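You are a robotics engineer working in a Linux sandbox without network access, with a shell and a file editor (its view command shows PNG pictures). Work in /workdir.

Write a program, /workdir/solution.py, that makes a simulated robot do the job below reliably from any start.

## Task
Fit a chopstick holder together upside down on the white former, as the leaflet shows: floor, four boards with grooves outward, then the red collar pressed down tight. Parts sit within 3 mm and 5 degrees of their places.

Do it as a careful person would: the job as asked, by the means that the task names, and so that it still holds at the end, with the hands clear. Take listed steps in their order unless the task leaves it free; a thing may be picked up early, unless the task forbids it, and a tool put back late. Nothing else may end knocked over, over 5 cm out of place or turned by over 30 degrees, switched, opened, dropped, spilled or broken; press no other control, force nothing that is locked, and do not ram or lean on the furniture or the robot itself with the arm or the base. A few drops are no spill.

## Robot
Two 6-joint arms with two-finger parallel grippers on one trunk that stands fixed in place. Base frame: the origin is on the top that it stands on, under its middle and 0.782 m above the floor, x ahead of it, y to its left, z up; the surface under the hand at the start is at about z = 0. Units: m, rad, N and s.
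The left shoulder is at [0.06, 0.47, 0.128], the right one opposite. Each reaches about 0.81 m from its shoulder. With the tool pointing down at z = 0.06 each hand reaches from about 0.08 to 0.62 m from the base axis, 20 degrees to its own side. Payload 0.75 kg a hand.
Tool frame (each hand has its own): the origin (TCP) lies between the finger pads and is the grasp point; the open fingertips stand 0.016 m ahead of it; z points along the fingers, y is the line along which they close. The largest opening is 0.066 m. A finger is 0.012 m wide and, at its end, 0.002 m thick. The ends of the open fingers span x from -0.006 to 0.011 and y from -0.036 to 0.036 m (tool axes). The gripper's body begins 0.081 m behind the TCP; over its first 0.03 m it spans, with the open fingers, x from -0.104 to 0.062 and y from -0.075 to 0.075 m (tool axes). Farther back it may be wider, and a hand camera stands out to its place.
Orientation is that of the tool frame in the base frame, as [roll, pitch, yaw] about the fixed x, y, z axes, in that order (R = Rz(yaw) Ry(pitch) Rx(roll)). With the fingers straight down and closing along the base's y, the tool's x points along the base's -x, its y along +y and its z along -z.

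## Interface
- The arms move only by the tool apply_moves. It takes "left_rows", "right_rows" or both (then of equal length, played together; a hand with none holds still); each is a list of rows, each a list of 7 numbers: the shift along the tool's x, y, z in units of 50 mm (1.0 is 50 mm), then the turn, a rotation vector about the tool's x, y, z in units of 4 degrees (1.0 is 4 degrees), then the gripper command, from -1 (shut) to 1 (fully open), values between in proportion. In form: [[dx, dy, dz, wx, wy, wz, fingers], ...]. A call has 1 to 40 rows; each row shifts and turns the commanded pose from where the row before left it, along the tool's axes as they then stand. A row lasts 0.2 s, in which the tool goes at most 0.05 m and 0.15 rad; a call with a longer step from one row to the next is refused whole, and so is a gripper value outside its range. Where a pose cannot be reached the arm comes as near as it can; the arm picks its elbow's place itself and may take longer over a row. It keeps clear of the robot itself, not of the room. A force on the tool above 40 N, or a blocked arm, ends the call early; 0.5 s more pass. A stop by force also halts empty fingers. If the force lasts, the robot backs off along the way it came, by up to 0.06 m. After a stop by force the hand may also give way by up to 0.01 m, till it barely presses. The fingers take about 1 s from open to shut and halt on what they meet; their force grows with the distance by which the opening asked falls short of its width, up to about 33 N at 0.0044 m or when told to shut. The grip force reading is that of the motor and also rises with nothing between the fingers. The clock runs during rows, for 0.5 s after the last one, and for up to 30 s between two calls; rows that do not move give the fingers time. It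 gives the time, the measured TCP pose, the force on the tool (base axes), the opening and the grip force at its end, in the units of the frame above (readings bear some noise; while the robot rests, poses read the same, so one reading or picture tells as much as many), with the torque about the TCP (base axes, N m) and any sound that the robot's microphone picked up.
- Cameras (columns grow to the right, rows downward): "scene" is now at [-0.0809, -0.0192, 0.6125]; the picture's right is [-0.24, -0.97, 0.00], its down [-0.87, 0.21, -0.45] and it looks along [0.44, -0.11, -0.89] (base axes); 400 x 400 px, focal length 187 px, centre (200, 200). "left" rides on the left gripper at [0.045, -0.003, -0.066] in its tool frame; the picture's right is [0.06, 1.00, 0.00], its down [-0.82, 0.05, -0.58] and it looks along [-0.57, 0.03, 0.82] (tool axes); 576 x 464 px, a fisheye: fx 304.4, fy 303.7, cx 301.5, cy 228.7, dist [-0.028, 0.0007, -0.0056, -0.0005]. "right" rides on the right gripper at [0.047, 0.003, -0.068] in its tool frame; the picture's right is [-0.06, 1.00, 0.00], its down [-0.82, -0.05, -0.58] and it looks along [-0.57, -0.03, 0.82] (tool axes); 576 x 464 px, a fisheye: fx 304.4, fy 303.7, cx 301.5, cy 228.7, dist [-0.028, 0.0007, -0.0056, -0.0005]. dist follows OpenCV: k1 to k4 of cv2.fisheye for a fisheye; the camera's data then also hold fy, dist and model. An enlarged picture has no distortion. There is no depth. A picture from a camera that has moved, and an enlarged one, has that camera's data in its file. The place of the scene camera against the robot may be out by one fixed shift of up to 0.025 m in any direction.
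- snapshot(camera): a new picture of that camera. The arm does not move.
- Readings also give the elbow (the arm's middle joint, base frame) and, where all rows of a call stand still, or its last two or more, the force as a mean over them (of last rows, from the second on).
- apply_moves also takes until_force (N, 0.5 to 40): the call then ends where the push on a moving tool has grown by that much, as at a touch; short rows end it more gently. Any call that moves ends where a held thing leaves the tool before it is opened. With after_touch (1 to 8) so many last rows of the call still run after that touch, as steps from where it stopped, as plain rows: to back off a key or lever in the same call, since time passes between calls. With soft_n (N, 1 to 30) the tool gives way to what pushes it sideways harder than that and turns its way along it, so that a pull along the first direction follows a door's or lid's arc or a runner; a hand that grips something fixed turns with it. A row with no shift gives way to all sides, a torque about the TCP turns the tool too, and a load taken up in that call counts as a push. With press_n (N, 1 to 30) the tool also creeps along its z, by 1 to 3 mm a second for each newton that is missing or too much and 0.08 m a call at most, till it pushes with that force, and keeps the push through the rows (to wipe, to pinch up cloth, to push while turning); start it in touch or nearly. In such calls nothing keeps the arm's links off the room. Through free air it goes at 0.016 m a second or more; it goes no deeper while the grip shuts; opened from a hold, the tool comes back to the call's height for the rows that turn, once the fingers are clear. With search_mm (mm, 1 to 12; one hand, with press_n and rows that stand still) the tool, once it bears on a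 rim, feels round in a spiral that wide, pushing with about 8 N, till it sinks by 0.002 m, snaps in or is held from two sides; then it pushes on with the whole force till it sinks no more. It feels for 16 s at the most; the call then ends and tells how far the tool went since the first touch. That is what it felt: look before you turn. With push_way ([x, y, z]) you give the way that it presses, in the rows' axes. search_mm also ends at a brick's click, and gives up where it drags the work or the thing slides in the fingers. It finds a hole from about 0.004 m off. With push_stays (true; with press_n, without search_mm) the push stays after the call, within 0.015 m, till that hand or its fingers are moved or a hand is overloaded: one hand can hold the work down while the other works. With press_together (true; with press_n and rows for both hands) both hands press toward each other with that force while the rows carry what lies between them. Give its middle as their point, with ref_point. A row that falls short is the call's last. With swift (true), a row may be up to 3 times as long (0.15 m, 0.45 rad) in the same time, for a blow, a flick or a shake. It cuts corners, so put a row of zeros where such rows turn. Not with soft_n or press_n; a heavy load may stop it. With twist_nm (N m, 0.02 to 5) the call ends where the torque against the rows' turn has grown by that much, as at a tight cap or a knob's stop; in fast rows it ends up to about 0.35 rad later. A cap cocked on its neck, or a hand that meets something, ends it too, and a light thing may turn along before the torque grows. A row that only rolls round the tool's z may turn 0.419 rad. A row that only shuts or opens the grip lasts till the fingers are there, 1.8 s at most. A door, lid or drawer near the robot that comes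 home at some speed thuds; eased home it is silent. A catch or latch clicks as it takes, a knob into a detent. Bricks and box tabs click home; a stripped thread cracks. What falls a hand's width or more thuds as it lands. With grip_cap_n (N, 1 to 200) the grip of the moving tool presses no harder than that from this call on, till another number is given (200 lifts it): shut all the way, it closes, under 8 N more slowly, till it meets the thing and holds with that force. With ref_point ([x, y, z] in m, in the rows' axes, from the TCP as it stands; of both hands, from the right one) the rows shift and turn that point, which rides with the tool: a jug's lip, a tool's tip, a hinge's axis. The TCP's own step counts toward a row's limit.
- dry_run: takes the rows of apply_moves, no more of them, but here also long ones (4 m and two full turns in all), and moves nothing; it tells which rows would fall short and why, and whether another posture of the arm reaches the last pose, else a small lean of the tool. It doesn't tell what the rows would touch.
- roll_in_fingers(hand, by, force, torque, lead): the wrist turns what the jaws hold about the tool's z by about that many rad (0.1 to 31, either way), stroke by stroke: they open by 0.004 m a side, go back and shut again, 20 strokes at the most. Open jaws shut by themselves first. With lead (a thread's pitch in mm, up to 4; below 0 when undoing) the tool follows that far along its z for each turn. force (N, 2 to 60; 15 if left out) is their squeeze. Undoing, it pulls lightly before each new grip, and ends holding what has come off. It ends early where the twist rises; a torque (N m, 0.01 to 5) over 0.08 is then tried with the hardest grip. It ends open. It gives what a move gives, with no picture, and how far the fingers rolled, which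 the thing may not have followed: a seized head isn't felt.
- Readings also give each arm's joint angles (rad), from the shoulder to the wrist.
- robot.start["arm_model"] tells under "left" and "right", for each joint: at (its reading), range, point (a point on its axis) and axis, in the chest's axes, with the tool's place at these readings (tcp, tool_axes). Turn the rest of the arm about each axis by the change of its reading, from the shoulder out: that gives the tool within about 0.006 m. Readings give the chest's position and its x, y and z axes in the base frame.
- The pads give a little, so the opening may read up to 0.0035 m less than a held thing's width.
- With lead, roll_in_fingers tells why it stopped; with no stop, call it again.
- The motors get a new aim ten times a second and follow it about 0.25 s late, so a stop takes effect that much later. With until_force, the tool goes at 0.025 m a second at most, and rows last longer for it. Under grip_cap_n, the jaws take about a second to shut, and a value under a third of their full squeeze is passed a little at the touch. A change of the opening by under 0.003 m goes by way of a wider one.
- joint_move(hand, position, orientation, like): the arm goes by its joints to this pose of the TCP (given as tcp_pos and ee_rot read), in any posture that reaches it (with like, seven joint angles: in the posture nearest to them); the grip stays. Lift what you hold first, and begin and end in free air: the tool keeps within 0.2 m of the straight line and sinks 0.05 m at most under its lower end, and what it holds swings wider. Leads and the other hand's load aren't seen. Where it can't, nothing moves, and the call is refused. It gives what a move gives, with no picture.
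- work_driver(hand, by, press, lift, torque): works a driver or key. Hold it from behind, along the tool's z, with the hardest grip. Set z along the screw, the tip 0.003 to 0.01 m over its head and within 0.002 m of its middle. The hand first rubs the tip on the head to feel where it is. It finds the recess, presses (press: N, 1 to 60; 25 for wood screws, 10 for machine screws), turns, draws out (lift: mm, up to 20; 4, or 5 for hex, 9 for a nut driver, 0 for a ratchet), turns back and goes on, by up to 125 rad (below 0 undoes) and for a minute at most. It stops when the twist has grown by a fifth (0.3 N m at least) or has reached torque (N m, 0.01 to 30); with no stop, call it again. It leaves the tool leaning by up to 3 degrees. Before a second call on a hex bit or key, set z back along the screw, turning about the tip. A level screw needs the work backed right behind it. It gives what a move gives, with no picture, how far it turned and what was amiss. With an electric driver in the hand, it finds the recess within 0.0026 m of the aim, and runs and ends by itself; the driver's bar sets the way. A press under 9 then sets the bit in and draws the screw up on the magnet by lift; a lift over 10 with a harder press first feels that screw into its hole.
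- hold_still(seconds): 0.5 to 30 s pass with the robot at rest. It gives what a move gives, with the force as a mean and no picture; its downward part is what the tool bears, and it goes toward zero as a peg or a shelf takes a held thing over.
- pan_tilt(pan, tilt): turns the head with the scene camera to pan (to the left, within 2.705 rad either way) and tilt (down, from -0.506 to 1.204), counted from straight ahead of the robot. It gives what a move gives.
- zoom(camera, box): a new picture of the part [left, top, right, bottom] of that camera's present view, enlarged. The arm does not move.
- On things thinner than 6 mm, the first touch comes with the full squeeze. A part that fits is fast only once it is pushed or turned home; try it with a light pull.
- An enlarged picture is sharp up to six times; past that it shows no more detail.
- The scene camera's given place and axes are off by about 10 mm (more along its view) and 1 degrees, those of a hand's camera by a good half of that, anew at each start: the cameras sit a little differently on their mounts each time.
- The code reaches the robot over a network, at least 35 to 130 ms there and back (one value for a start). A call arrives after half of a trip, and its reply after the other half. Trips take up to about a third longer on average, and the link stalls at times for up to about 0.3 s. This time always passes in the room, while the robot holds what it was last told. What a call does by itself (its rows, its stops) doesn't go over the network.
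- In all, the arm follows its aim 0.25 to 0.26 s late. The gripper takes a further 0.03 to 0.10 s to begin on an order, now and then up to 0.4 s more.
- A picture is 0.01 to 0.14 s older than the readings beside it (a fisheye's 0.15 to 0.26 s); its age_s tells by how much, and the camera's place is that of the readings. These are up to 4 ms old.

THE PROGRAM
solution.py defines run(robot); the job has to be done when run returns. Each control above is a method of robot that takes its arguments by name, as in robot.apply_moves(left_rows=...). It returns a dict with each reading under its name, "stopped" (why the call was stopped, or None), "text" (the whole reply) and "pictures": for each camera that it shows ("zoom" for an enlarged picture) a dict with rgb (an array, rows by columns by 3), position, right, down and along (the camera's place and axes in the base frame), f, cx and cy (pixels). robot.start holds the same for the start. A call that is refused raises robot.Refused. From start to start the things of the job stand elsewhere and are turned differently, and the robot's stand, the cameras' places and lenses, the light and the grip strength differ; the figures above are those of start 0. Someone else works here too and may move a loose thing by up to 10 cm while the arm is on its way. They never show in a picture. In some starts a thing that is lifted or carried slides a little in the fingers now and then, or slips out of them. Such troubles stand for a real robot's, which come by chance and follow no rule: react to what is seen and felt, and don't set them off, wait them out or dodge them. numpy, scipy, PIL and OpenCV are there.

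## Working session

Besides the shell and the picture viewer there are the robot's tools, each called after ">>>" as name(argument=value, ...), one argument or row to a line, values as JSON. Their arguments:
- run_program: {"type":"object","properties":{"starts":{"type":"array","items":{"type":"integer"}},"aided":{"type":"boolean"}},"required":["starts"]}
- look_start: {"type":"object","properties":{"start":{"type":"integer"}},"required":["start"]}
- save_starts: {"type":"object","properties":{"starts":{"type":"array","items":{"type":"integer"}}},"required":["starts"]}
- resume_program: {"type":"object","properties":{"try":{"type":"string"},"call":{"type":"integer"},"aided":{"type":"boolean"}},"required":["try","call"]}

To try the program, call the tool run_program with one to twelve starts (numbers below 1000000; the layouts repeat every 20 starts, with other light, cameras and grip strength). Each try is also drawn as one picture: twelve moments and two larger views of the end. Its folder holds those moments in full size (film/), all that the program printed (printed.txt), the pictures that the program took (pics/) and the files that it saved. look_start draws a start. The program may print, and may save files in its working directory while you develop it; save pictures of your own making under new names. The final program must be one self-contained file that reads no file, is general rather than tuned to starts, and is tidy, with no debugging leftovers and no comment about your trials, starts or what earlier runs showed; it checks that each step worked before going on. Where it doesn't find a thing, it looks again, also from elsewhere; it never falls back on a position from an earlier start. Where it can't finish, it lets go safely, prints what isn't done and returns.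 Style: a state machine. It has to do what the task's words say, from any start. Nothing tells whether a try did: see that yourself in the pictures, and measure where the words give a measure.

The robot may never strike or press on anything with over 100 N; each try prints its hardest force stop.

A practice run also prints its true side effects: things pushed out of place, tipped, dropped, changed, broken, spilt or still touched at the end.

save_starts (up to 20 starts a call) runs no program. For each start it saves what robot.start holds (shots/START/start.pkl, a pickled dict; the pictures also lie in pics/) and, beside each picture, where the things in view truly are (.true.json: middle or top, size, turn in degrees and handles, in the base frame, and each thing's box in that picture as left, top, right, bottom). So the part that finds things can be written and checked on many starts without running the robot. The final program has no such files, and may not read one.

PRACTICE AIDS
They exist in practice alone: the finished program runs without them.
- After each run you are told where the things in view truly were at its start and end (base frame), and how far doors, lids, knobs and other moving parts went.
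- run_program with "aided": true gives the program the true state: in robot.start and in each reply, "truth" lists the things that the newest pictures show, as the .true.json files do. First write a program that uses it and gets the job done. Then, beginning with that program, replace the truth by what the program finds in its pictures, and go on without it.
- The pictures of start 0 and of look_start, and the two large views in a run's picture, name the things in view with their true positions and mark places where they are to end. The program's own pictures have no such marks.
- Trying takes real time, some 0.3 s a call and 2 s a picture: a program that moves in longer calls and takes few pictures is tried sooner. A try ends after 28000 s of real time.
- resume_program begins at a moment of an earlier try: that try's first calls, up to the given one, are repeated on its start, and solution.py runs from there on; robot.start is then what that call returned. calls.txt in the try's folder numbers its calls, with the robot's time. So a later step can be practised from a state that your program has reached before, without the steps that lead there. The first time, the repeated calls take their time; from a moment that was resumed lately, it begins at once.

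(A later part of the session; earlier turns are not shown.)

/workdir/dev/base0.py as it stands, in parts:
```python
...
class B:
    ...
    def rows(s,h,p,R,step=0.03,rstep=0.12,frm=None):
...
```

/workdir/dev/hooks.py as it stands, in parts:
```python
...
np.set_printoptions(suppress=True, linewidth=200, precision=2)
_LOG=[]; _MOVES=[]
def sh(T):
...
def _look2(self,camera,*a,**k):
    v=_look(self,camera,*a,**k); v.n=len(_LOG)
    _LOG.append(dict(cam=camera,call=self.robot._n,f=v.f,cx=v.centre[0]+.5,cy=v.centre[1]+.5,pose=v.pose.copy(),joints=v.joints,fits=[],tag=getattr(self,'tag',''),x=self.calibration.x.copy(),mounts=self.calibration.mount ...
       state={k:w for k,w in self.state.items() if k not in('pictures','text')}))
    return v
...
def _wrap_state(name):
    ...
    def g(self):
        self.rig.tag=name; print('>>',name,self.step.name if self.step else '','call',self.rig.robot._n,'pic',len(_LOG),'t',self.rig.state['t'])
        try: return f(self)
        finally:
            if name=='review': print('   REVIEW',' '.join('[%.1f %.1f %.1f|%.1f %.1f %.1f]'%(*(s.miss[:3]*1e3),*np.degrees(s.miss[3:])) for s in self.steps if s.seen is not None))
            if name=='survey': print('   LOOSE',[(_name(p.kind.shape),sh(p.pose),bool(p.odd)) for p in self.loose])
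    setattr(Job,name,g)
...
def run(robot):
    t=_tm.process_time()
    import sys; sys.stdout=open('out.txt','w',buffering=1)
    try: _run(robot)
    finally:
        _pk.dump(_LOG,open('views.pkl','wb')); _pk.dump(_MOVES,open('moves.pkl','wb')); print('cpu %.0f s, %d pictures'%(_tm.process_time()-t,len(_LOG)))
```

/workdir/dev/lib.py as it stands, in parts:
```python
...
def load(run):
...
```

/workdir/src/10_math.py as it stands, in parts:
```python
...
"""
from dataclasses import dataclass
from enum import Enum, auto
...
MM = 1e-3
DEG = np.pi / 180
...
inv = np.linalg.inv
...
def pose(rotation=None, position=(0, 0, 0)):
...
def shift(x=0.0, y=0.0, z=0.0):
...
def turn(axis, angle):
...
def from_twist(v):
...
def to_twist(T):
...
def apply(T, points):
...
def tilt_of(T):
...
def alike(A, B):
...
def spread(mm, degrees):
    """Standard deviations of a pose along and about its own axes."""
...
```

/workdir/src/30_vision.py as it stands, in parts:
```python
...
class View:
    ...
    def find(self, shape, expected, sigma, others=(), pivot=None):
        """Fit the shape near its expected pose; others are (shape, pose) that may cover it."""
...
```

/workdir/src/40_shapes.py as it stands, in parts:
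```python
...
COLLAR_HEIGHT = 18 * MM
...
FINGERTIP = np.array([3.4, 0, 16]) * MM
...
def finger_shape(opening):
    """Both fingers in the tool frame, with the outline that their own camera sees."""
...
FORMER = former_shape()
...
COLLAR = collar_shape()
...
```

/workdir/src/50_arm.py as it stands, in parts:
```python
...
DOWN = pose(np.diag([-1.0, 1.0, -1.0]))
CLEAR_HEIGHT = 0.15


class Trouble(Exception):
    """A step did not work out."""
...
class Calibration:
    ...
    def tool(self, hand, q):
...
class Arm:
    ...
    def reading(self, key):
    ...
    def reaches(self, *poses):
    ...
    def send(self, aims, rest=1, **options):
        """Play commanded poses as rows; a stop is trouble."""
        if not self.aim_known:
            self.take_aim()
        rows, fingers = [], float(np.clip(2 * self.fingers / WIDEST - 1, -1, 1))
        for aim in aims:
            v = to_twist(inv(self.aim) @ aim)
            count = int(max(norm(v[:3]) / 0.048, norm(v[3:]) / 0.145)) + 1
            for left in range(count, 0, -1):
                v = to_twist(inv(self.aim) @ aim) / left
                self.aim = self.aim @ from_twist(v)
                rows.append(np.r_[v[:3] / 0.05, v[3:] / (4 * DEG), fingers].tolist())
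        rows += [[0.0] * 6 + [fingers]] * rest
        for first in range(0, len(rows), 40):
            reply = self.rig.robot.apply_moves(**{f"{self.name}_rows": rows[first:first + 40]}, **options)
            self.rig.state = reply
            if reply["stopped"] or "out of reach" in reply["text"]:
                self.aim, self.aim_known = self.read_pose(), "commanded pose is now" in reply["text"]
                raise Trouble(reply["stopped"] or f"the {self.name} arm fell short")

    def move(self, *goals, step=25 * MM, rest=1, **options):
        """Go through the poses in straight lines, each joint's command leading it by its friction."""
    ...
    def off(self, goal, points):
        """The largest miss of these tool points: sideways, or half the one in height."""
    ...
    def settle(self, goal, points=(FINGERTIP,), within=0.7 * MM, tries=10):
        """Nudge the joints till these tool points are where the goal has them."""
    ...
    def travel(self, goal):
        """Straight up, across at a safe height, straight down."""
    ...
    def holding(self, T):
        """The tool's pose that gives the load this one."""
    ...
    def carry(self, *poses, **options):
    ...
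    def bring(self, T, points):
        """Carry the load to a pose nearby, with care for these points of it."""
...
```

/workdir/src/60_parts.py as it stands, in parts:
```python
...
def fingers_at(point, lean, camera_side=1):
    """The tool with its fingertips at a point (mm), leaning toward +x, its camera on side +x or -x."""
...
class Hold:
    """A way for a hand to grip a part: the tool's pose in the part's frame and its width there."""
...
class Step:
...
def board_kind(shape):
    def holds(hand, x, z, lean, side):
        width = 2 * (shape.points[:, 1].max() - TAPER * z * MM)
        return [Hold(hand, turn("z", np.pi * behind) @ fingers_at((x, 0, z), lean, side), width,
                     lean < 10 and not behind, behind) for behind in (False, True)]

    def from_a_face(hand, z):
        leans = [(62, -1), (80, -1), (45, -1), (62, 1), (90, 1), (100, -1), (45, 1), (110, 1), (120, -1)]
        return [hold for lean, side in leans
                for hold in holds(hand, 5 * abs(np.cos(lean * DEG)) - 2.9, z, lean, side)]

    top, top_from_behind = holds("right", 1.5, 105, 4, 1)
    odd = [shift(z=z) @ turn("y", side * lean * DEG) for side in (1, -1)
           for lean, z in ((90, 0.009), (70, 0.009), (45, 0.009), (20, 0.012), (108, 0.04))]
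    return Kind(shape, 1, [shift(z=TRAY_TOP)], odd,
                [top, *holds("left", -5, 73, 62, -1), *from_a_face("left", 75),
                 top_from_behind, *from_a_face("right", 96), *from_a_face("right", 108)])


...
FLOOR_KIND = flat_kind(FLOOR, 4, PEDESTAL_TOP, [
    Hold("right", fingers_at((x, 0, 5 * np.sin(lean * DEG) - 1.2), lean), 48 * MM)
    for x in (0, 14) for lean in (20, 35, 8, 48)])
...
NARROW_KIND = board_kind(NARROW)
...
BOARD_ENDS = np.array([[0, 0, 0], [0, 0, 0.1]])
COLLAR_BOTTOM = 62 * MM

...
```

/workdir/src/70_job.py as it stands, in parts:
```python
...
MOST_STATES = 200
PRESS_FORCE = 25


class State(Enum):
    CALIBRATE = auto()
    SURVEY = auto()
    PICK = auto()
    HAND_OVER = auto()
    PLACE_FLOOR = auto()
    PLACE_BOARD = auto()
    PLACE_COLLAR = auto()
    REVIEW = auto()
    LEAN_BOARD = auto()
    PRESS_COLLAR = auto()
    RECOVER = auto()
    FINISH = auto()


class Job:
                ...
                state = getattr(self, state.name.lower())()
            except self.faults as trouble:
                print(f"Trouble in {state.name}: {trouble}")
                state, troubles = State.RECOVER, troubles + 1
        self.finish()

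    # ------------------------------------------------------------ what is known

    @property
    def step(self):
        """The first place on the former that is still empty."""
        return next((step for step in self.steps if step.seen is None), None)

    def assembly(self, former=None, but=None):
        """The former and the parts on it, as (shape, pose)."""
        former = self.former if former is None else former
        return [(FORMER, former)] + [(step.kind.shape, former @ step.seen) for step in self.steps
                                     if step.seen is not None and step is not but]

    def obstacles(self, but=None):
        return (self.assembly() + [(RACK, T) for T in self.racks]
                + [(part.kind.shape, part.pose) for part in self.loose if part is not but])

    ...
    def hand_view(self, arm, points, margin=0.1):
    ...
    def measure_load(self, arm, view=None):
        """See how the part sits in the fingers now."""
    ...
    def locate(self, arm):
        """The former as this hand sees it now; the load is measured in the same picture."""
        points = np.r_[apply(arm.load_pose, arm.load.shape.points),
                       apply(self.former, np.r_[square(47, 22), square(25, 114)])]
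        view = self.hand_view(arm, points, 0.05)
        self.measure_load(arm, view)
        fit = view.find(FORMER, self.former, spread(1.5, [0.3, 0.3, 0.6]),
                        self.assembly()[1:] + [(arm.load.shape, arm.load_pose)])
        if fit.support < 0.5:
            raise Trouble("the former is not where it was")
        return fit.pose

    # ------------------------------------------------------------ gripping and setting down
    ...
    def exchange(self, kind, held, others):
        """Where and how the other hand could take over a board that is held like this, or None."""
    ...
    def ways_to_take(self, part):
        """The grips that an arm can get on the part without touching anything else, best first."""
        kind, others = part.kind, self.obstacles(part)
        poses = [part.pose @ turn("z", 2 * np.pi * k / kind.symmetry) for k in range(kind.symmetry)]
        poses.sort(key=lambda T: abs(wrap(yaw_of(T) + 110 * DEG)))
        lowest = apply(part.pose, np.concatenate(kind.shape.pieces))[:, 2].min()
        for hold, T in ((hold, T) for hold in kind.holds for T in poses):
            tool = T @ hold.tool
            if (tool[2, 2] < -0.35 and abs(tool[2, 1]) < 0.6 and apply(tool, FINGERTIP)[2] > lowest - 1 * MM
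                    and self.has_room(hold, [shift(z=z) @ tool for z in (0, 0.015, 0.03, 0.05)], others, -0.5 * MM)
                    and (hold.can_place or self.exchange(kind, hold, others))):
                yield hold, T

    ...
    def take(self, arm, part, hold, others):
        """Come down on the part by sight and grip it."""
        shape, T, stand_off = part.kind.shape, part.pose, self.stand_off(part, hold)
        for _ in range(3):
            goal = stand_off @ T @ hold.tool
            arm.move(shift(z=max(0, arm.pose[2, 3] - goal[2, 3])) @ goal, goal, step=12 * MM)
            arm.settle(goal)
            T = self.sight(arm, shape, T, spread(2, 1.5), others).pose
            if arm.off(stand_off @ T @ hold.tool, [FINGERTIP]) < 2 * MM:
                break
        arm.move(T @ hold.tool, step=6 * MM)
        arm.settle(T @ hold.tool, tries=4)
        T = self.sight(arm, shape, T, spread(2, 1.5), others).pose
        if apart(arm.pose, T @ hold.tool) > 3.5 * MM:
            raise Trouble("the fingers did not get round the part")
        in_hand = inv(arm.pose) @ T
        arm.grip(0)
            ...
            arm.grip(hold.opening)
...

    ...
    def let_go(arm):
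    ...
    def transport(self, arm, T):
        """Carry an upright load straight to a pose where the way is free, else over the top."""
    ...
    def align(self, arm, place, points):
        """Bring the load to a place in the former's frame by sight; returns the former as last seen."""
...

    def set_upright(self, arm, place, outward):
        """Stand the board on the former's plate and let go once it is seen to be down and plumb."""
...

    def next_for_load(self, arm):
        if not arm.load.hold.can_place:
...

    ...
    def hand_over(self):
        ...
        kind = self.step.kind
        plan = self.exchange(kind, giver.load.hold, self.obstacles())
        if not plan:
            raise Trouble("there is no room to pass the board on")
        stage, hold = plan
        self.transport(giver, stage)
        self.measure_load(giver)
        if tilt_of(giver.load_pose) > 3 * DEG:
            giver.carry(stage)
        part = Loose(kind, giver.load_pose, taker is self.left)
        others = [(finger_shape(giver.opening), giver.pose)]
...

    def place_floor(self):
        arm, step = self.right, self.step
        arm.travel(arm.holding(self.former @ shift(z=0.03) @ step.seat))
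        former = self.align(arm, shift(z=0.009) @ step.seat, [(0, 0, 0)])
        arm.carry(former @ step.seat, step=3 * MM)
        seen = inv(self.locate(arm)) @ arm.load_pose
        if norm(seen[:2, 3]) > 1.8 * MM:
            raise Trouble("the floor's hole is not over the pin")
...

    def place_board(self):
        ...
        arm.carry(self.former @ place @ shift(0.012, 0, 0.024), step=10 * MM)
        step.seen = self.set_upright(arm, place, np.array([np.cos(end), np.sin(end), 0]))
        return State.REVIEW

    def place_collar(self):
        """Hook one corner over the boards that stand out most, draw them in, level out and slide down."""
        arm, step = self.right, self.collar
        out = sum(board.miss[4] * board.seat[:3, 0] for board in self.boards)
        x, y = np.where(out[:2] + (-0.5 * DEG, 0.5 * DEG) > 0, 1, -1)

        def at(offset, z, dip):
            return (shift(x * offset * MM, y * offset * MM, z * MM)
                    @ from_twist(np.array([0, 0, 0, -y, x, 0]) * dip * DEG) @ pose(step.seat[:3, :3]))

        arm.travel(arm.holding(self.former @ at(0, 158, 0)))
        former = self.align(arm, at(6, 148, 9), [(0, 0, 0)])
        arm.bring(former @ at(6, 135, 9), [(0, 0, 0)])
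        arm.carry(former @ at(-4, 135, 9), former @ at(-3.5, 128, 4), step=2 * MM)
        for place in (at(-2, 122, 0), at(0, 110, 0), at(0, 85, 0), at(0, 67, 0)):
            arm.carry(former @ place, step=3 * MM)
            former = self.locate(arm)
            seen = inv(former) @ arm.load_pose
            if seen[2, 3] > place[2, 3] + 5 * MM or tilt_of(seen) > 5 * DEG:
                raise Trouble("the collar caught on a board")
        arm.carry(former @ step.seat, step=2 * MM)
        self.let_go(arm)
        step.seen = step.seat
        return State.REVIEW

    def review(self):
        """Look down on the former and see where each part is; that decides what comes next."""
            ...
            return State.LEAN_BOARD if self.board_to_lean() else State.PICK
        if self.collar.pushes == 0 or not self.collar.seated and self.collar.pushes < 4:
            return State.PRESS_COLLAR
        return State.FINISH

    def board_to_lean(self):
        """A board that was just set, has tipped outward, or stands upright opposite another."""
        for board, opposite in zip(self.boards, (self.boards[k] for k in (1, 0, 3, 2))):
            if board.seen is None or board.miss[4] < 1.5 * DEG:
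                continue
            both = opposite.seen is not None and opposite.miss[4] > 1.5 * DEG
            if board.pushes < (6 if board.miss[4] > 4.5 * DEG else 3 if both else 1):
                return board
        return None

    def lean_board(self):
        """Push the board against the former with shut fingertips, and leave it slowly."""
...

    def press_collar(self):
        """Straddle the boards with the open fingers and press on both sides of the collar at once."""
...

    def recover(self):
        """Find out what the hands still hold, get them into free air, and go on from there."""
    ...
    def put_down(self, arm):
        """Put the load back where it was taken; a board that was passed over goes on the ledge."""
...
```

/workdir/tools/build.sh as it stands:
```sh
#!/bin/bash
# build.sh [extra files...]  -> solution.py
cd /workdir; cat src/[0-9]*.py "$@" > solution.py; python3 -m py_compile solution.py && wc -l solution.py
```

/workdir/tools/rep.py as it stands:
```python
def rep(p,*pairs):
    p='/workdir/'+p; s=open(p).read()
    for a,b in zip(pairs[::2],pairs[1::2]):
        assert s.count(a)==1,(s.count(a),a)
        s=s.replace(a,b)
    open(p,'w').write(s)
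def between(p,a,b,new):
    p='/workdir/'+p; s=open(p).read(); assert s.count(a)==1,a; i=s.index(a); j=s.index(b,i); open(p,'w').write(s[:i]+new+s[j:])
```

```bash
cd /workdir && grep -h 'press z' runs/016_start2/out.txt | cut -c1-90; grep -n -A32 '>> place_collar' runs/016_start2/out.txt | cut -c1-130; cat dev/plan.py
```

```text
    press z 134.0 aim 11.5 [2.2, 3.0, 1.0] 0.0659
    press z 137.3 aim 18.3 [1.6, 2.2, -0.4] 0.0659
    press z 140.6 aim 18.0 [0.2, 0.8, -2.5] 0.0659
    press z 84.8 aim 3.8 [0.2, -0.2, 2.2] 0.0659
    press z 81.5 aim 4.1 [0.5, 0.7, 0.7] 0.0659
    press z 79.6 aim 3.0 [0.5, 0.2, 3.6] 0.0659
    press z 78.7 aim 0.9 [-1.4, -1.7, 10.6] 0.0659
    press z 78.3 aim -1.7 [-2.4, -2.7, 13.6] 0.0659
    press z 77.8 aim -4.2 [-3.1, -4.6, 17.7] 0.0659
    press z 77.2 aim -6.7 [-4.1, -5.4, 22.6] 0.0659
    press z 76.4 aim -8.9 [-5.8, -7.9, 28.1] 0.0659
    press z 76.5 aim -0.1 [0.4, 1.1, 11.2] 0.0659
    press z 148.8 aim 18.0 [2.1, 0.4, -2.4] 0.0659
473:>> place_collar collar call 342 pic 95 t 554.4
474-    . pic 95 right COLLAR sup 0.88 d [0.1 -0.0 0.0 | -0.0 -0.0 -0.0]
475-    . pic 95 right COLLAR sup 0.88 d [0.1 -0.0 0.1 | 0.0 -0.0 -0.0]
476-    . pic 95 right FORMER sup 0.97 d [0.1 0.3 0.4 | -0.1 -0.1 -0.0]
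477-    = held vs seat [0.2 -0.7 96.3 | 0.1 0.1 0.4] [-2.3, -2.7, -2.5]
478-    ~ settle right 2.6 -> 0.5 in 3 call 348
479-    . pic 96 right COLLAR sup 0.88 d [-0.0 -0.0 -0.0 | 0.0 -0.0 0.0]
480-    . pic 96 right COLLAR sup 0.88 d [-0.0 -0.0 -0.0 | 0.0 -0.0 0.0]
481-    . pic 96 right FORMER sup 0.92 d [0.0 0.3 0.7 | -0.1 -0.0 0.0]
482-    = held vs seat [5.5 -6.5 86.3 | 9.1 9.1 -0.0] [0.2, -0.2, -1.3]
483-    ~ settle right 1.1 -> 0.7 in 3 call 353
484-    . pic 97 right COLLAR sup 0.87 d [0.0 -0.1 -0.0 | -0.0 -0.0 0.1]
485-    . pic 97 right COLLAR sup 0.87 d [0.0 -0.1 -0.0 | -0.0 -0.0 0.1]
486-    . pic 97 right FORMER sup 0.93 d [-0.3 0.5 0.5 | -0.2 -0.0 -0.0]
487-    = held vs seat [-1.8 2.5 60.0 | 0.0 0.2 -0.1] [-2.6, -3.1, -1.9]
488-    . pic 98 right COLLAR sup 0.88 d [0.0 0.0 0.0 | 0.1 -0.0 -0.0]
489-    . pic 98 right COLLAR sup 0.88 d [0.0 0.0 0.0 | 0.1 -0.0 -0.0]
490-    . pic 98 right FORMER sup 0.90 d [0.4 0.5 0.4 | -0.1 -0.1 -0.1]
491-    = held vs seat [0.2 -1.8 45.0 | -0.1 -0.1 0.3] [1.2, 0.5, 0.9]
492-    . pic 99 right COLLAR sup 0.91 d [-0.1 0.0 0.2 | 0.1 0.3 0.0]
493-    . pic 99 right COLLAR sup 0.91 d [-0.2 0.1 0.2 | 0.3 0.4 -0.0]
494-    . pic 99 right FORMER sup 0.86 d [0.3 0.4 0.1 | -0.0 -0.1 0.0]
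495-    = held vs seat [0.8 0.2 22.2 | -0.1 0.2 -0.2] [0.0, 0.6, 0.6]
496-    . pic 100 right COLLAR sup 0.91 d [-0.0 -0.1 0.1 | 0.1 0.1 0.1]
497-    . pic 100 right COLLAR sup 0.91 d [-0.0 -0.1 0.1 | 0.1 0.1 0.1]
498-    . pic 100 right FORMER sup 0.84 d [0.2 0.7 0.4 | 0.0 -0.0 0.1]
499-    = held vs seat [0.2 -1.0 4.7 | 0.1 -0.1 0.1] [-0.2, 0.3, 0.5]
500-    # grip right 44.1 F 0.0 moved [-0.7 -0.1 1.9 | -0.1 -0.0 0.2] call 364
501->> review  call 365 pic 101 t 582.3
502-    . pic 101 right FORMER sup 0.83 d [0.7 -0.2 -0.2 | 0.1 0.0 -0.1]
503-    . pic 101 right FLOOR sup 0.74 d [-1.1 -0.1 -0.1 | 0.1 0.1 0.4]
504-    . pic 101 right NARROW sup 0.86 d [-0.0 0.6 -0.2 | -0.1 -0.3 -0.0]
505-    . pic 101 right NARROW sup 0.86 d [-0.1 0.6 -0.2 | -0.1 -3.2 -0.0]
"""offline Job with true layouts"""
from reach import *
class Fake:
    Refused=KeyError
    def __init__(s): s.start=d
def job_for(L):
    j=Job(Fake()); j.calibrated=set(j.arms)
    for t in L:
        c=t['centre']; yaw=t['turn']*DEG if 'turn' in t else next(v for k,v in t.items() if 'yaw' in k or 'turn' in k)*DEG if any('yaw' in k or 'turn' in k for k in t) else 0
        if t['name']=='gluing former': j.former=shift(c[0],c[1])@turn('z',yaw+np.pi/2)
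        if 'side board' in t['name']:
            T=shift(c[0],c[1],.009)@turn('z',yaw-np.pi/2); j.loose.append(Loose(NARROW_KIND if 'narrow' in t['name'] else WIDE_KIND,T,False)); j.racks.append(T)
        if t['name']=='floor piece': j.loose.append(Loose(FLOOR_KIND,shift(c[0],c[1],.025)@turn('z',yaw),False))
        if 'collar' in t['name']: j.loose.append(Loose(COLLAR_KIND,shift(c[0],c[1],.009)@turn('z',yaw),False))
    return j
if __name__=='__main__':
  for s,L in enumerate(layouts()):
    j=job_for(L); out=[]; t0=time.time()
    if j.former is None: print(s,'no former'); continue
    for step in j.steps:
        parts=sorted([p for p in j.loose if p.kind is step.kind],key=lambda p:p.pose[1,3])
        ways=[(p,*w) for p in parts for w in islice(j.ways_to_take(p),1)]
        if not ways: out.append('NONE(%d)'%len(parts)); step.seen=step.seat; continue
        p,h,T=ways[0]; j.loose.remove(p); o=f'{h.hand[0]}{step.kind.holds.index(h)}'
        if not h.can_place:
            S,h2=j.exchange(step.kind,h,j.obstacles()); o+='@%d'%next(i for i,P in enumerate(HAND_OVER_STAGES) if alike(P@turn('z',np.pi*h.behind),S))
        out.append(o); step.seen=step.seat
    print(s,j.former[:2,3],out,'%.1fs'%(time.time()-t0))
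  for kind in (NARROW_KIND,WIDE_KIND):
    j=job_for(layouts()[2]); t0=time.time(); print([(i,h.hand[0],(lambda e:e and kind.holds.index(e[1]))(j.exchange(kind,h,j.obstacles()))) for i,h in enumerate(kind.holds)],time.time()-t0)
```

```bash
cd /workdir && python3 - <<'E'
import sys; sys.path.insert(0,'tools')
from rep import *
rep('src/50_arm.py',
'''                v = to_twist(inv(self.aim) @ aim) / left
                self.aim = self.aim @ from_twist(v)
                rows.append(np.r_[v[:3] / 0.05, v[3:] / (4 * DEG), fingers].tolist())
''','''                row = to_twist(inv(self.aim) @ aim) / left / ROW_UNITS
                row[np.abs(row) < SMALLEST_STEP] = 0
                self.aim = self.aim @ from_twist(row * ROW_UNITS)
                rows.append([*row.tolist(), fingers])
''',
'''CLEAR_HEIGHT = 0.15
''','''CLEAR_HEIGHT = 0.15
ROW_UNITS = spread(50, 4)
SMALLEST_STEP = 0.005  # in row units; the arm does not follow less
''')
rep('src/60_parts.py',
'''    top, top_from_behind = holds("right", 1.5, 105, 4, 1)
''','''    tops, tops_from_behind = zip(*(holds("right", x, z, lean, 1)
                                   for x, z, lean in ((3, 96, 6), (2, 101, 5), (1.5, 106, 4), (1, 110, 4))))
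''',
'''[top, *holds("left", -5, 73, 62, -1), *from_a_face("left", 75),
                 top_from_behind, *from_a_face''','''[*tops, *holds("left", -5, 73, 62, -1), *from_a_face("left", 75),
                 *tops_from_behind, *from_a_face''',
'5 * np.sin(lean * DEG) - 1.2), lean)','5 * np.sin(lean * DEG) - 4), lean)',
'COLLAR_BOTTOM = 62 * MM','COLLAR_BOTTOM = 61.6 * MM  # where it has wedged the boards tight',
'''    @property
    def seated(self):''','''    @property
    def stands_off(self):
        """Whether a board is there but does not lean on the former."""
        return self.seen is not None and self.miss[4] > 1.3 * DEG

    @property
    def seated(self):''')
rep('src/70_job.py',
'''    PRESS_COLLAR = auto()
''','''    GAUGE_COLLAR = auto()
    PRESS_COLLAR = auto()
''',
'PRESS_FORCE = 25\n','PRESS_FORCES = (4, 6, 9, 12, 16, 20, 25, 30)\n',
'''        plan = self.exchange(kind, giver.load.hold, self.obstacles())
        if not plan:
            raise Trouble("there is no room to pass the board on")
        stage, hold = plan
        self.transport(giver, stage)
        self.measure_load(giver)
        if tilt_of(giver.load_pose) > 3 * DEG:
            giver.carry(stage)
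''','''        for _ in range(3):
            held = replace(giver.load.hold, tool=inv(giver.load.in_hand))
            stage, hold = self.exchange(kind, held, self.obstacles()) or (None, None)
            if not hold:
                raise Trouble("there is no room to pass the board on")
            if alike(giver.load_pose, stage) and tilt_of(giver.load_pose) < 3 * DEG:
                break
            self.transport(giver, stage)
            self.measure_load(giver)
''',
'''        arm.travel(arm.holding(self.former @ shift(z=0.03) @ step.seat))
        former = self.align(arm, shift(z=0.009) @ step.seat, [(0, 0, 0)])
        arm.carry(former @ step.seat, step=3 * MM)
''','''        arm.travel(arm.holding(self.former @ shift(z=0.03) @ step.seat))
        former = self.align(arm, shift(z=0.009) @ step.seat, [(0, 0, 0)])
        fingertips = apply(inv(arm.load.in_hand), finger_shape(0).pieces[0])[:, 2].min()
        arm.carry(former @ shift(z=max(0, -fingertips - 1 * MM)) @ step.seat, step=3 * MM)
''',
'''        if fit.support < 0.5:
            raise Trouble("the former is not where it was")
        return fit.pose
''','''        if not fit.information.any():
            return self.former_seen
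        if fit.support < 0.5:
            raise Trouble("the former is not where it was")
        self.former_seen = fit.pose
        return fit.pose
''',
'''        if self.collar.pushes == 0 or not self.collar.seated and self.collar.pushes < 4:
            return State.PRESS_COLLAR
        return State.FINISH
''','''        return State.GAUGE_COLLAR
''')
rep('src/10_math.py','import dataclass','import dataclass, replace')
between('src/70_job.py','    def set_upright(','    def next_for_load','''    def set_upright(self, arm, place):
        """Stand the board on the former's plate and let go once it is seen to be down and plumb."""
        miss = np.ones(6)
        for slack in (1, 1, 1.3, 1.6, 2):
            if miss[2] > 3 * MM:
                former = self.align(arm, place @ shift(0.5 * MM, 0, 0.014), BOARD_ENDS)
            else:
                arm.bring(former @ place @ shift(z=0.004), BOARD_ENDS)
            arm.carry(former @ place @ shift(-0.3 * MM, 0, -2.5 * MM), step=2 * MM)
            former = self.locate(arm)
            miss = to_twist(inv(former @ place) @ arm.load_pose)
            if (np.abs(miss) < slack * spread([2, 1.2, 1.5], [1, 0.9, 2])).all():
                seen = inv(former) @ arm.load_pose
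                self.let_go(arm)
                return seen
        raise Trouble("the board would not stand")

''')
rep('src/70_job.py','''        step.seen = self.set_upright(arm, place, np.array([np.cos(end), np.sin(end), 0]))
''','''        step.seen = self.set_upright(arm, place)
        for board in self.boards:
            board.pushes = 0
''')
between('src/70_job.py','    def place_collar(','    def review(','''    def place_collar(self):
        """Slide the collar down over the boards; its dipped side first draws in any that stand off."""
        arm, step = self.right, self.collar
        x, y = sum(board.seat[:2, 0] * board.stands_off for board in self.boards)

        def at(offset, z, dip):
            return (shift(x * offset * MM, y * offset * MM, z * MM)
                    @ from_twist(np.array([0, 0, 0, -y, x, 0]) * dip * DEG) @ pose(step.seat[:3, :3]))

        arm.travel(arm.holding(self.former @ at(0, 158, 0)))
        former = self.align(arm, at(6, 148, 9), [(0, 0, 0)])
        arm.bring(former @ at(6, 135, 9), [(0, 0, 0)])
        arm.carry(former @ at(-1.5, 135, 9), former @ at(-1.5, 128, 4), step=2 * MM)
        for place in (at(-1, 122, 0), at(0, 110, 0), at(0, 85, 0), at(0, 68, 0)):
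            arm.carry(former @ place, step=3 * MM)
            former = self.locate(arm)
            seen = inv(former) @ arm.load_pose
            if seen[2, 3] > place[2, 3] + 5 * MM or tilt_of(seen) > 5 * DEG:
                self.put_down(arm)
                raise Trouble("the collar caught on a board")
        arm.carry(former @ shift(z=2 * MM) @ step.seat, step=2 * MM)
        self.let_go(arm)
        step.seen = step.seat
        return State.REVIEW

''')
between('src/70_job.py','    def board_to_lean(','    def lean_board(','''    def board_to_lean(self):
        """A board that stands off, wide ones first; one that keeps standing upright is left to the collar."""
        for board, opposite in zip(self.boards[::-1], (self.boards[k] for k in (2, 3, 0, 1))):
            if board.stands_off and board.pushes < (8 if board.miss[4] > 4.5 * DEG or opposite.stands_off else 3):
                return board
        return None

''')
between('src/70_job.py','    def press_collar(','    def recover(','''    def gauge_collar(self):
        """Measure the collar's height from the side; it is pressed, harder each time, till it is tight."""
        arm, collar, seen = self.right, self.collar, []
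        for azimuth in (245, 270, 295):
            goal = self.former @ turn("z", azimuth * DEG) @ fingers_at((130, 0, 155), 35)
            if not arm.reaches(goal):
                continue
            arm.travel(goal)
            view = self.hand_view(arm, apply(self.former, FORMER.points), 0.03)
            former = view.find(FORMER, self.former, spread(2, [0.4, 0.4, 0.6]), self.assembly()[1:])
            fit = view.find(COLLAR, former.pose @ collar.seat, spread([0.01, 0.01, 4], 1.5),
                            self.assembly(former.pose, but=collar))
            if min(former.support, fit.support) > 0.6:
                seen.append(to_twist(inv(former.pose @ collar.seat) @ fit.pose))
        if not seen:
            raise Trouble("the collar is not to be seen from the side")
        collar.seen = collar.seat @ from_twist(np.mean(seen, axis=0))
        tight = collar.pushes > 0 and collar.seated and collar.miss[2] < 0.4 * MM
        return State.FINISH if tight or collar.pushes == len(PRESS_FORCES) else State.PRESS_COLLAR

    def press_collar(self):
        """Straddle the boards with the open fingers and press on both sides of the collar at once."""
        arm, collar = self.right, self.collar
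        yaw, force = (270, 180)[collar.pushes % 2] * DEG, PRESS_FORCES[collar.pushes]
        collar.pushes += 1
        touch = (self.former_seen @ shift(z=collar.seen[2, 3] + COLLAR_HEIGHT) @ turn("z", yaw)
                 @ fingers_at((0, 0, 0), 0))
        arm.travel(shift(z=0.06) @ touch)
        arm.settle(shift(z=0.06) @ touch)
        arm.move(shift(z=0.004) @ touch, step=6 * MM, rest=6)
        idle = arm.reading("ft_force")[2]
        for _ in range(40):
            arm.send([shift(z=-1 * MM) @ arm.aim], rest=6)
            if arm.reading("ft_force")[2] - idle > force:
                break
        arm.move(shift(z=0.07) @ touch, step=6 * MM)
        return State.REVIEW

''')
rep('dev/hooks.py',"""            if name=='survey':""","""            if name=='gauge_collar': print('   GAUGE centre %.2f'%(apply(self.collar.seen,COLLAR.middle)[2]*1e3),np.degrees(self.collar.miss[3:]),[t.get('centre') for t in _TRUTH[-1] if 'collar' in t['name']])
            if name=='survey':""",
"""    t=_tm.process_time()
""","""    t=_tm.process_time()
    z=robot.zoom
    def zoom(**k):
        r=z(**k); _TRUTH.append(r.get('truth') or []); return r
    robot.zoom=zoom
""","_LOG=[]; _MOVES=[]","_LOG=[]; _MOVES=[]; _TRUTH=[]",
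"_LOG.append(dict(cam=camera,","_LOG.append(dict(truth=_TRUTH[-1],cam=camera,")
E
bash tools/build.sh dev/hooks.py; cd dev && python3 plan.py
```

```text
1697 solution.py
0 [ 0.33 -0.15] ['r3', 'r0', 'l4@0', 'l4@0', 'l4@0', 'r0'] 0.5s
1 [ 0.33 -0.15] ['r3', 'r0', 'l4@0', 'l4@0', 'l4@0', 'r0'] 0.5s
2 [ 0.33 -0.15] ['r3', 'r0', 'l4@0', 'l4@0', 'l4@0', 'r0'] 0.5s
3 no former
4 [ 0.33 -0.15] ['r3', 'r0', 'l4@0', 'l4@0', 'l4@0', 'r0'] 0.5s
5 no former
6 no former
7 no former
8 [ 0.28 -0.1 ] ['r3', 'r0', 'l4@0', 'l6@0', 'l4@0', 'r0'] 0.4s
9 [ 0.33 -0.05] ['r3', 'r0', 'l4@0', 'l6@0', 'l4@0', 'r0'] 0.5s
10 [ 0.33 -0.15] ['r3', 'r0', 'l4@0', 'l4@0', 'l4@0', 'r0'] 0.5s
11 [ 0.33 -0.15] ['r3', 'r0', 'l4@0', 'l4@0', 'l4@0', 'r0'] 0.4s
12 [ 0.28 -0.1 ] ['r3', 'r0', 'l4@0', 'l6@0', 'l4@0', 'r0'] 0.5s
13 [ 0.33 -0.15] ['r3', 'r0', 'l4@0', 'l6@0', 'l4@0', 'r0'] 0.5s
14 [ 0.28 -0.1 ] ['r3', 'r0', 'l4@0', 'l6@0', 'l4@0', 'r0'] 0.5s
15 [ 0.33 -0.1 ] ['r3', 'r0', 'l4@0', 'l4@0', 'l4@0', 'r0'] 0.5s
16 [ 0.33 -0.15] ['r3', 'r0', 'l4@0', 'l4@0', 'l4@0', 'r0'] 0.4s
17 [ 0.33 -0.15] ['r3', 'r0', 'l4@0', 'l4@0', 'l4@0', 'r0'] 0.4s
18 [ 0.28 -0.1 ] ['r3', 'r0', 'l4@0', 'l6@0', 'l4@0', 'r0'] 0.4s
19 [ 0.33 -0.2 ] ['r3', 'r0', 'l4@0', 'l6@0', 'l4@0', 'r0'] 0.5s
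[(0, 'r', 5), (1, 'r', 4), (2, 'r', 4), (3, 'r', 4), (4, 'l', 1), (5, 'l', 0), (6, 'l', 1), (7, 'l', 0), (8, 'l', 0), (9, 'l', 0), (10, 'l', None), (11, 'l', None), (12, 'l', None), (13, 'l', None), (14, 'l', 0), (15, 'l', 0), (16, 'l', None), (17, 'l', None), (18, 'l', None), (19, 'l', None), (20, 'l', None), (21, 'l', None), (22, 'l', None), (23, 'l', None), (24, 'r', 4), (25, 'r', 4), (26, 'r', 4), (27, 'r', 4), (28, 'r', 5), (29, 'r', 4), (30, 'r', 5), (31, 'r', 4), (32, 'r', 5), (33, 'r', 4), (34, 'r', 5), (35, 'r', 4), (36, 'r', 5), (37, 'r', 4), (38, 'r', 5), (39, 'r', 4), (40, 'r', 5), (41, 'r', 4), (42, 'r', 5), (43, 'r', 4), (44, 'r', None), (45, 'r', None), (46, 'r', 5), (47, 'r', 4), (48, 'r', 5), (49, 'r', 4), (50, 'r', 5), (51, 'r', 4), (52, 'r', 5), (53, 'r', 4), (54, 'r', 5), (55, 'r', 4), (56, 'r', 5), (57, 'r', 4), (58, 'r', 5), (59, 'r', 4), (60, 'r', 5), (61, 'r', 4), (62, 'r', None), (63, 'r', None)] 43.485525369644165
[(0, 'r', 5), (1, 'r', 4), (2, 'r', 4), (3, 'r', 4), (4, 'l', 1), (5, 'l', 0), (6, 'l', 1), (7, 'l', 0), (8, 'l', 0), (9, 'l', 0), (10, 'l', None), (11, 'l', None), (12, 'l', None), (13, 'l', None), (14, 'l', 0), (15, 'l', 0), (16, 'l', None), (17, 'l', None), (18, 'l', None), (19, 'l', None), (20, 'l', None), (21, 'l', None), (22, 'l', None), (23, 'l', None), (24, 'r', 4), (25, 'r', 4), (26, 'r', 4), (27, 'r', 4), (28, 'r', 5), (29, 'r', 4), (30, 'r', 5), (31, 'r', 4), (32, 'r', 5), (33, 'r', 4), (34, 'r', 5), (35, 'r', 4), (36, 'r', 5), (37, 'r', 4), (38, 'r', 5), (39, 'r', 4), (40, 'r', 5), (41, 'r', 4), (42, 'r', 5), (43, 'r', 4), (44, 'r', None), (45, 'r', None), (46, 'r', 5), (47, 'r', 4), (48, 'r', 5), (49, 'r', 4), (50, 'r', 5), (51, 'r', 4), (52, 'r', 5), (53, 'r', 4), (54, 'r', 5), (55, 'r', 4), (56, 'r', 5), (57, 'r', 4), (58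, 'r', 5), (59, 'r', 4), (60, 'r', 5), (61, 'r', 4), (62, 'r', None), (63, 'r', None)] 39.785343647003174
```

```bash
cd /workdir && python3 - <<'E'
import sys; sys.path.insert(0,'tools')
from rep import *
rep('src/60_parts.py','''    Hold("right", fingers_at((x, 0, 5 * np.sin(lean * DEG) - 4), lean), 48 * MM)
    for x in (0, 14) for lean in (20, 35, 8, 48)])''','''    Hold("right", fingers_at((x, 0, 5 * np.sin(lean * DEG) - depth), lean), 48 * MM)
    for x, depth in ((0, 4), (0, 1.2), (14, 1.2)) for lean in (20, 35, 8, 48)])''')
rep('src/70_job.py','''            if (tool[2, 2] < -0.35 and abs(tool[2, 1]) < 0.6 and apply(tool, FINGERTIP)[2] > lowest - 1 * MM
''','''            if part.odd and apply(tool, finger_shape(0).pieces[0])[:, 2].min() < lowest - 2 * MM:
                continue
            if (tool[2, 2] < -0.35 and abs(tool[2, 1]) < 0.6
''')
s=open('dev/plan.py').read(); open('dev/plan.py','w').write(s[:s.index("  for kind in (NARROW_KIND")])
E
bash tools/build.sh dev/hooks.py; cd dev && python3 plan.py | head -3
```

```text
1699 solution.py
0 [ 0.33 -0.15] ['r0', 'r0', 'l4@0', 'l4@0', 'l4@0', 'r0'] 0.4s
1 [ 0.33 -0.15] ['r0', 'r0', 'l4@0', 'l4@0', 'l4@0', 'r0'] 0.4s
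2 [ 0.33 -0.15] ['r0', 'r0', 'l4@0', 'l4@0', 'l4@0', 'r0'] 0.4s
```

>>> run_program(
  starts=[3,5,8,19],
  aided=true,
)

```text
start 3: the program ran to its end; ended at 952 s after 481 calls; force stops 0; side effects: none; picture: runs/018_start3/film.png
truly, at the start (base frame, m): narrow side board middle [0.213, 0.185, 0.068], turned -86.0 degrees; narrow side board middle [0.379, -0.232, 0.068], turned -83.0 degrees; wide side board middle [0.372, 0.197, 0.068], turned -86.0 degrees; wide side board middle [0.293, 0.191, 0.068], turned -86.0 degrees; floor piece middle [0.245, 0.092, 0.028], turned -86.0 degrees; clamping collar middle [0.253, -0.363, 0.018], turned 172.0 degrees; grinder switch middle [0.448, -0.496, 0.068], slid to -0.0 (shut 0.0, open 0.012); rough wooden holder middle [0.285, 0.37, 0.032], turned -160.0 degrees; rough wooden holder middle [0.37, 0.39, 0.032], turned -162.0 degrees; speed dial middle [0.339, -0.518, 0.025], turned to 90.0 degrees (shut 0.0, open 180.0); angle grinder middle [0.414, -0.487, 0.034], turned -4.0 degrees; spindle lock button middle [0.53, -0.526, 0.037], slid to -0.0 (shut 0.0, open 0.004); rough wooden holder middle [0.455, 0.415, 0.032], turned -157.0 degrees; sanding pad middle [0.535, -0.433, 0.049], turned to -0.0 degrees (shut 0.0, open 360.0); rough wooden holder middle [0.35, 0.54, 0.032], turned -110.0 degrees; mounted sanding disc middle [0.535, -0.422, 0.05], turned -4.0 degrees
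truly, at the end (base frame, m): narrow side board middle [0.325, -0.021, 0.073], turned -180.0 degrees; narrow side board middle [0.325, -0.079, 0.073], turned 0.0 degrees; wide side board middle [0.354, -0.05, 0.073], turned 90.0 degrees; wide side board middle [0.296, -0.05, 0.073], turned -90.0 degrees; floor piece middle [0.325, -0.05, 0.116], turned -90.0 degrees; clamping collar middle [0.325, -0.05, 0.071], turned -90.0 degrees; rough wooden holder middle [0.285, 0.37, 0.032], turned -160.0 degrees; speed dial middle [0.339, -0.518, 0.025], turned to 90.0 degrees (shut 0.0, open 180.0); grinder switch middle [0.448, -0.496, 0.068], slid to -0.0 (shut 0.0, open 0.012); rough wooden holder middle [0.37, 0.39, 0.032], turned -162.0 degrees; angle grinder middle [0.414, -0.487, 0.034], turned -4.0 degrees; rough wooden holder middle [0.35, 0.54, 0.032], turned -110.0 degrees; rough wooden holder middle [0.455, 0.415, 0.032], turned -157.0 degrees; sanding pad middle [0.535, -0.433, 0.049], turned to -0.0 degrees (shut 0.0, open 360.0); mounted sanding disc middle [0.535, -0.422, 0.05], turned -4.0 degrees; parts board middle [0.299, -0.277, 0.014], turned -83.0 degrees
truly, parts that move: grinder switch slides from 0 (shut) to 12 (open) mm: -0 at the start, -0 to -0 on the way, -0 at the end; speed dial turns from 0 (shut) to 180 (open) degrees: 90 at the start, 90 to 90 on the way, 90 at the end; spindle lock button slides from 0 (shut) to 4 (open) mm: -0 at the start, -0 to -0 on the way, -0 at the end; sanding pad turns from 0 (shut) to 360 (open) degrees: -0 at the start, -0 to -0 on the way, -0 at the end

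start 5: the program ran to its end; ended at 699 s after 416 calls; force stops 0; side effects: none; picture: runs/018_start5/film.png
truly, at the start (base frame, m): narrow side board middle [0.185, 0.161, 0.068], turned -87.0 degrees; narrow side board middle [0.347, -0.281, 0.068], turned -93.0 degrees; wide side board middle [0.345, 0.168, 0.068], turned -87.0 degrees; wide side board middle [0.265, 0.164, 0.068], turned -87.0 degrees; floor piece middle [0.214, 0.067, 0.028], turned -87.0 degrees; clamping collar middle [0.233, -0.375, 0.018], turned 58.0 degrees; grinder switch middle [0.398, -0.546, 0.068], slid to -0.0 (shut 0.0, open 0.012); angle grinder middle [0.364, -0.537, 0.034], turned -4.0 degrees; spindle lock button middle [0.48, -0.576, 0.037], slid to -0.0 (shut 0.0, open 0.004); speed dial middle [0.289, -0.568, 0.025], turned to 90.0 degrees (shut 0.0, open 180.0); sanding pad middle [0.485, -0.483, 0.049], turned to -0.0 degrees (shut 0.0, open 360.0); mounted sanding disc middle [0.485, -0.472, 0.05], turned -4.0 degrees; worn sanding disc middle [0.507, -0.662, -0.021], turned -90.0 degrees; rough wooden holder middle [0.235, 0.32, 0.032], turned -160.0 degrees; rough wooden holder middle [0.32, 0.34, 0.032], turned -162.0 degrees; parts board middle [0.262, 0.119, 0.014], turned -87.0 degrees
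truly, at the end (base frame, m): narrow side board middle [0.275, -0.071, 0.073], turned 180.0 degrees; narrow side board middle [0.275, -0.129, 0.073], turned 0.0 degrees; wide side board middle [0.304, -0.1, 0.073], turned 90.0 degrees; wide side board middle [0.246, -0.1, 0.073], turned -90.0 degrees; floor piece middle [0.275, -0.1, 0.116], turned -90.0 degrees; clamping collar middle [0.275, -0.1, 0.071], turned -90.0 degrees; grinder switch middle [0.398, -0.546, 0.068], slid to -0.0 (shut 0.0, open 0.012); rough wooden holder middle [0.32, 0.34, 0.032], turned -162.0 degrees; angle grinder middle [0.364, -0.537, 0.034], turned -4.0 degrees; rough wooden holder middle [0.3, 0.49, 0.032], turned -110.0 degrees; speed dial middle [0.289, -0.568, 0.025], turned to 90.0 degrees (shut 0.0, open 180.0); rough wooden holder middle [0.235, 0.32, 0.032], turned -160.0 degrees; rough wooden holder middle [0.405, 0.365, 0.032], turned -157.0 degrees; sanding pad middle [0.485, -0.483, 0.049], turned to -0.0 degrees (shut 0.0, open 360.0); mounted sanding disc middle [0.485, -0.472, 0.05], turned -4.0 degrees; rough wooden holder middle [0.475, -0.331, 0.059], turned -82.0 degrees
truly, parts that move: grinder switch slides from 0 (shut) to 12 (open) mm: -0 at the start, -0 to -0 on the way, -0 at the end; spindle lock button slides from 0 (shut) to 4 (open) mm: -0 at the start, -0 to -0 on the way, -0 at the end; speed dial turns from 0 (shut) to 180 (open) degrees: 90 at the start, 90 to 90 on the way, 90 at the end; sanding pad turns from 0 (shut) to 360 (open) degrees: -0 at the start, -0 to -0 on the way, -0 at the end

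start 8: the program ran to its end; ended at 609 s after 374 calls; force stops 0; side effects: none; picture: runs/018_start8/film.png
truly, at the start (base frame, m): narrow side board middle [0.18, 0.173, 0.068], turned -91.0 degrees; narrow side board middle [0.38, -0.293, 0.068], turned -93.0 degrees; wide side board middle [0.34, 0.171, 0.068], turned -91.0 degrees; wide side board middle [0.26, 0.172, 0.068], turned -91.0 degrees; floor piece middle [0.204, 0.078, 0.028], turned -91.0 degrees; clamping collar middle [0.172, -0.305, 0.018], turned 143.0 degrees; gluing former middle [0.275, -0.1, 0.06], turned -90.0 degrees; rough wooden holder middle [0.32, 0.34, 0.032], turned -162.0 degrees; rough wooden holder middle [0.405, 0.365, 0.032], turned -157.0 degrees; rough wooden holder middle [0.53, 0.3, 0.059], turned -62.0 degrees; rough wooden holder middle [0.235, 0.32, 0.032], turned -160.0 degrees; parts board middle [0.255, 0.127, 0.014], turned -91.0 degrees; holder leaflet middle [0.546, -0.041, 0.133], turned -93.0 degrees; rough wooden holder middle [0.3, 0.49, 0.032], turned -110.0 degrees; wood chip middle [0.475, 0.5, 0.003], turned 134.0 degrees; parts board middle [0.294, -0.324, 0.014], turned -93.0 degrees
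truly, at the end (base frame, m): narrow side board middle [0.275, -0.071, 0.073], turned -180.0 degrees; narrow side board middle [0.275, -0.129, 0.073], turned 0.0 degrees; wide side board middle [0.304, -0.1, 0.073], turned 90.0 degrees; wide side board middle [0.246, -0.1, 0.073], turned -90.0 degrees; floor piece middle [0.275, -0.1, 0.116], turned -90.0 degrees; clamping collar middle [0.275, -0.1, 0.07], turned 90.0 degrees; grinder switch middle [0.398, -0.546, 0.068], slid to -0.0 (shut 0.0, open 0.012); angle grinder middle [0.364, -0.537, 0.034], turned -4.0 degrees; rough wooden holder middle [0.32, 0.34, 0.032], turned -162.0 degrees; speed dial middle [0.289, -0.568, 0.025], turned to 90.0 degrees (shut 0.0, open 180.0); rough wooden holder middle [0.235, 0.32, 0.032], turned -160.0 degrees; rough wooden holder middle [0.3, 0.49, 0.032], turned -110.0 degrees; rough wooden holder middle [0.405, 0.365, 0.032], turned -157.0 degrees; sanding pad middle [0.485, -0.483, 0.049], turned to -0.0 degrees (shut 0.0, open 360.0); mounted sanding disc middle [0.485, -0.472, 0.05], turned -4.0 degrees; parts board middle [0.294, -0.324, 0.014], turned -93.0 degrees
truly, parts that move: grinder switch slides from 0 (shut) to 12 (open) mm: -0 at the start, -0 to -0 on the way, -0 at the end; sanding pad turns from 0 (shut) to 360 (open) degrees: -0 at the start, -0 to -0 on the way, -0 at the end; speed dial turns from 0 (shut) to 180 (open) degrees: 90 at the start, 90 to 90 on the way, 90 at the end

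start 19: the program ran to its end; ended at 716 s after 420 calls; force stops 0; side effects: none; picture: runs/018_start19/film.png
truly, at the start (base frame, m): narrow side board middle [0.304, 0.053, 0.068], turned -93.0 degrees; narrow side board middle [0.426, -0.359, 0.068], turned -87.0 degrees; wide side board middle [0.464, 0.043, 0.068], turned -93.0 degrees; wide side board middle [0.384, 0.048, 0.068], turned -93.0 degrees; floor piece middle [0.324, -0.044, 0.028], turned -93.0 degrees; clamping collar middle [0.264, -0.466, 0.018], turned -124.0 degrees; gluing former middle [0.325, -0.2, 0.06], turned -90.0 degrees; parts board middle [0.377, 0.003, 0.014], turned -93.0 degrees; rough wooden holder middle [0.285, 0.22, 0.032], turned -160.0 degrees; rough wooden holder middle [0.37, 0.24, 0.032], turned -162.0 degrees; rough wooden holder middle [0.455, 0.265, 0.032], turned -157.0 degrees; rough wooden holder middle [0.58, 0.2, 0.059], turned -62.0 degrees; parts board middle [0.343, -0.398, 0.014], turned -87.0 degrees; holder leaflet middle [0.624, -0.148, 0.133], turned -92.0 degrees; rough wooden holder middle [0.35, 0.39, 0.032], turned -110.0 degrees; rough wooden holder middle [0.525, -0.431, 0.059], turned -82.0 degrees
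truly, at the end (base frame, m): narrow side board middle [0.325, -0.171, 0.073], turned 180.0 degrees; narrow side board middle [0.325, -0.229, 0.073], turned 0.0 degrees; wide side board middle [0.354, -0.2, 0.073], turned 90.0 degrees; wide side board middle [0.296, -0.2, 0.073], turned -90.0 degrees; floor piece middle [0.325, -0.2, 0.116], turned -90.0 degrees; clamping collar middle [0.325, -0.2, 0.07], turned -90.0 degrees; rough wooden holder middle [0.35, 0.39, 0.032], turned -110.0 degrees; hand brush middle [0.32, 0.58, 0.039], turned -82.0 degrees; parts board middle [0.343, -0.398, 0.014], turned -87.0 degrees; rough wooden holder middle [0.285, 0.22, 0.032], turned -160.0 degrees; speed dial middle [0.339, -0.668, 0.025], turned to 90.0 degrees (shut 0.0, open 180.0); rough wooden holder middle [0.37, 0.24, 0.032], turned -162.0 degrees; angle grinder middle [0.414, -0.637, 0.034], turned -4.0 degrees; rough wooden holder middle [0.525, -0.431, 0.059], turned -82.0 degrees; mounted sanding disc middle [0.535, -0.572, 0.05], turned -4.0 degrees; rough wooden holder middle [0.455, 0.265, 0.032], turned -157.0 degrees
truly, parts that move: grinder switch slides from 0 (shut) to 12 (open) mm: -0 at the start, -0 to -0 on the way, -0 at the end; sanding pad turns from 0 (shut) to 360 (open) degrees: -0 at the start, -0 to -0 on the way, -0 at the end; speed dial turns from 0 (shut) to 180 (open) degrees: 90 at the start, 90 to 90 on the way, 90 at the end
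```

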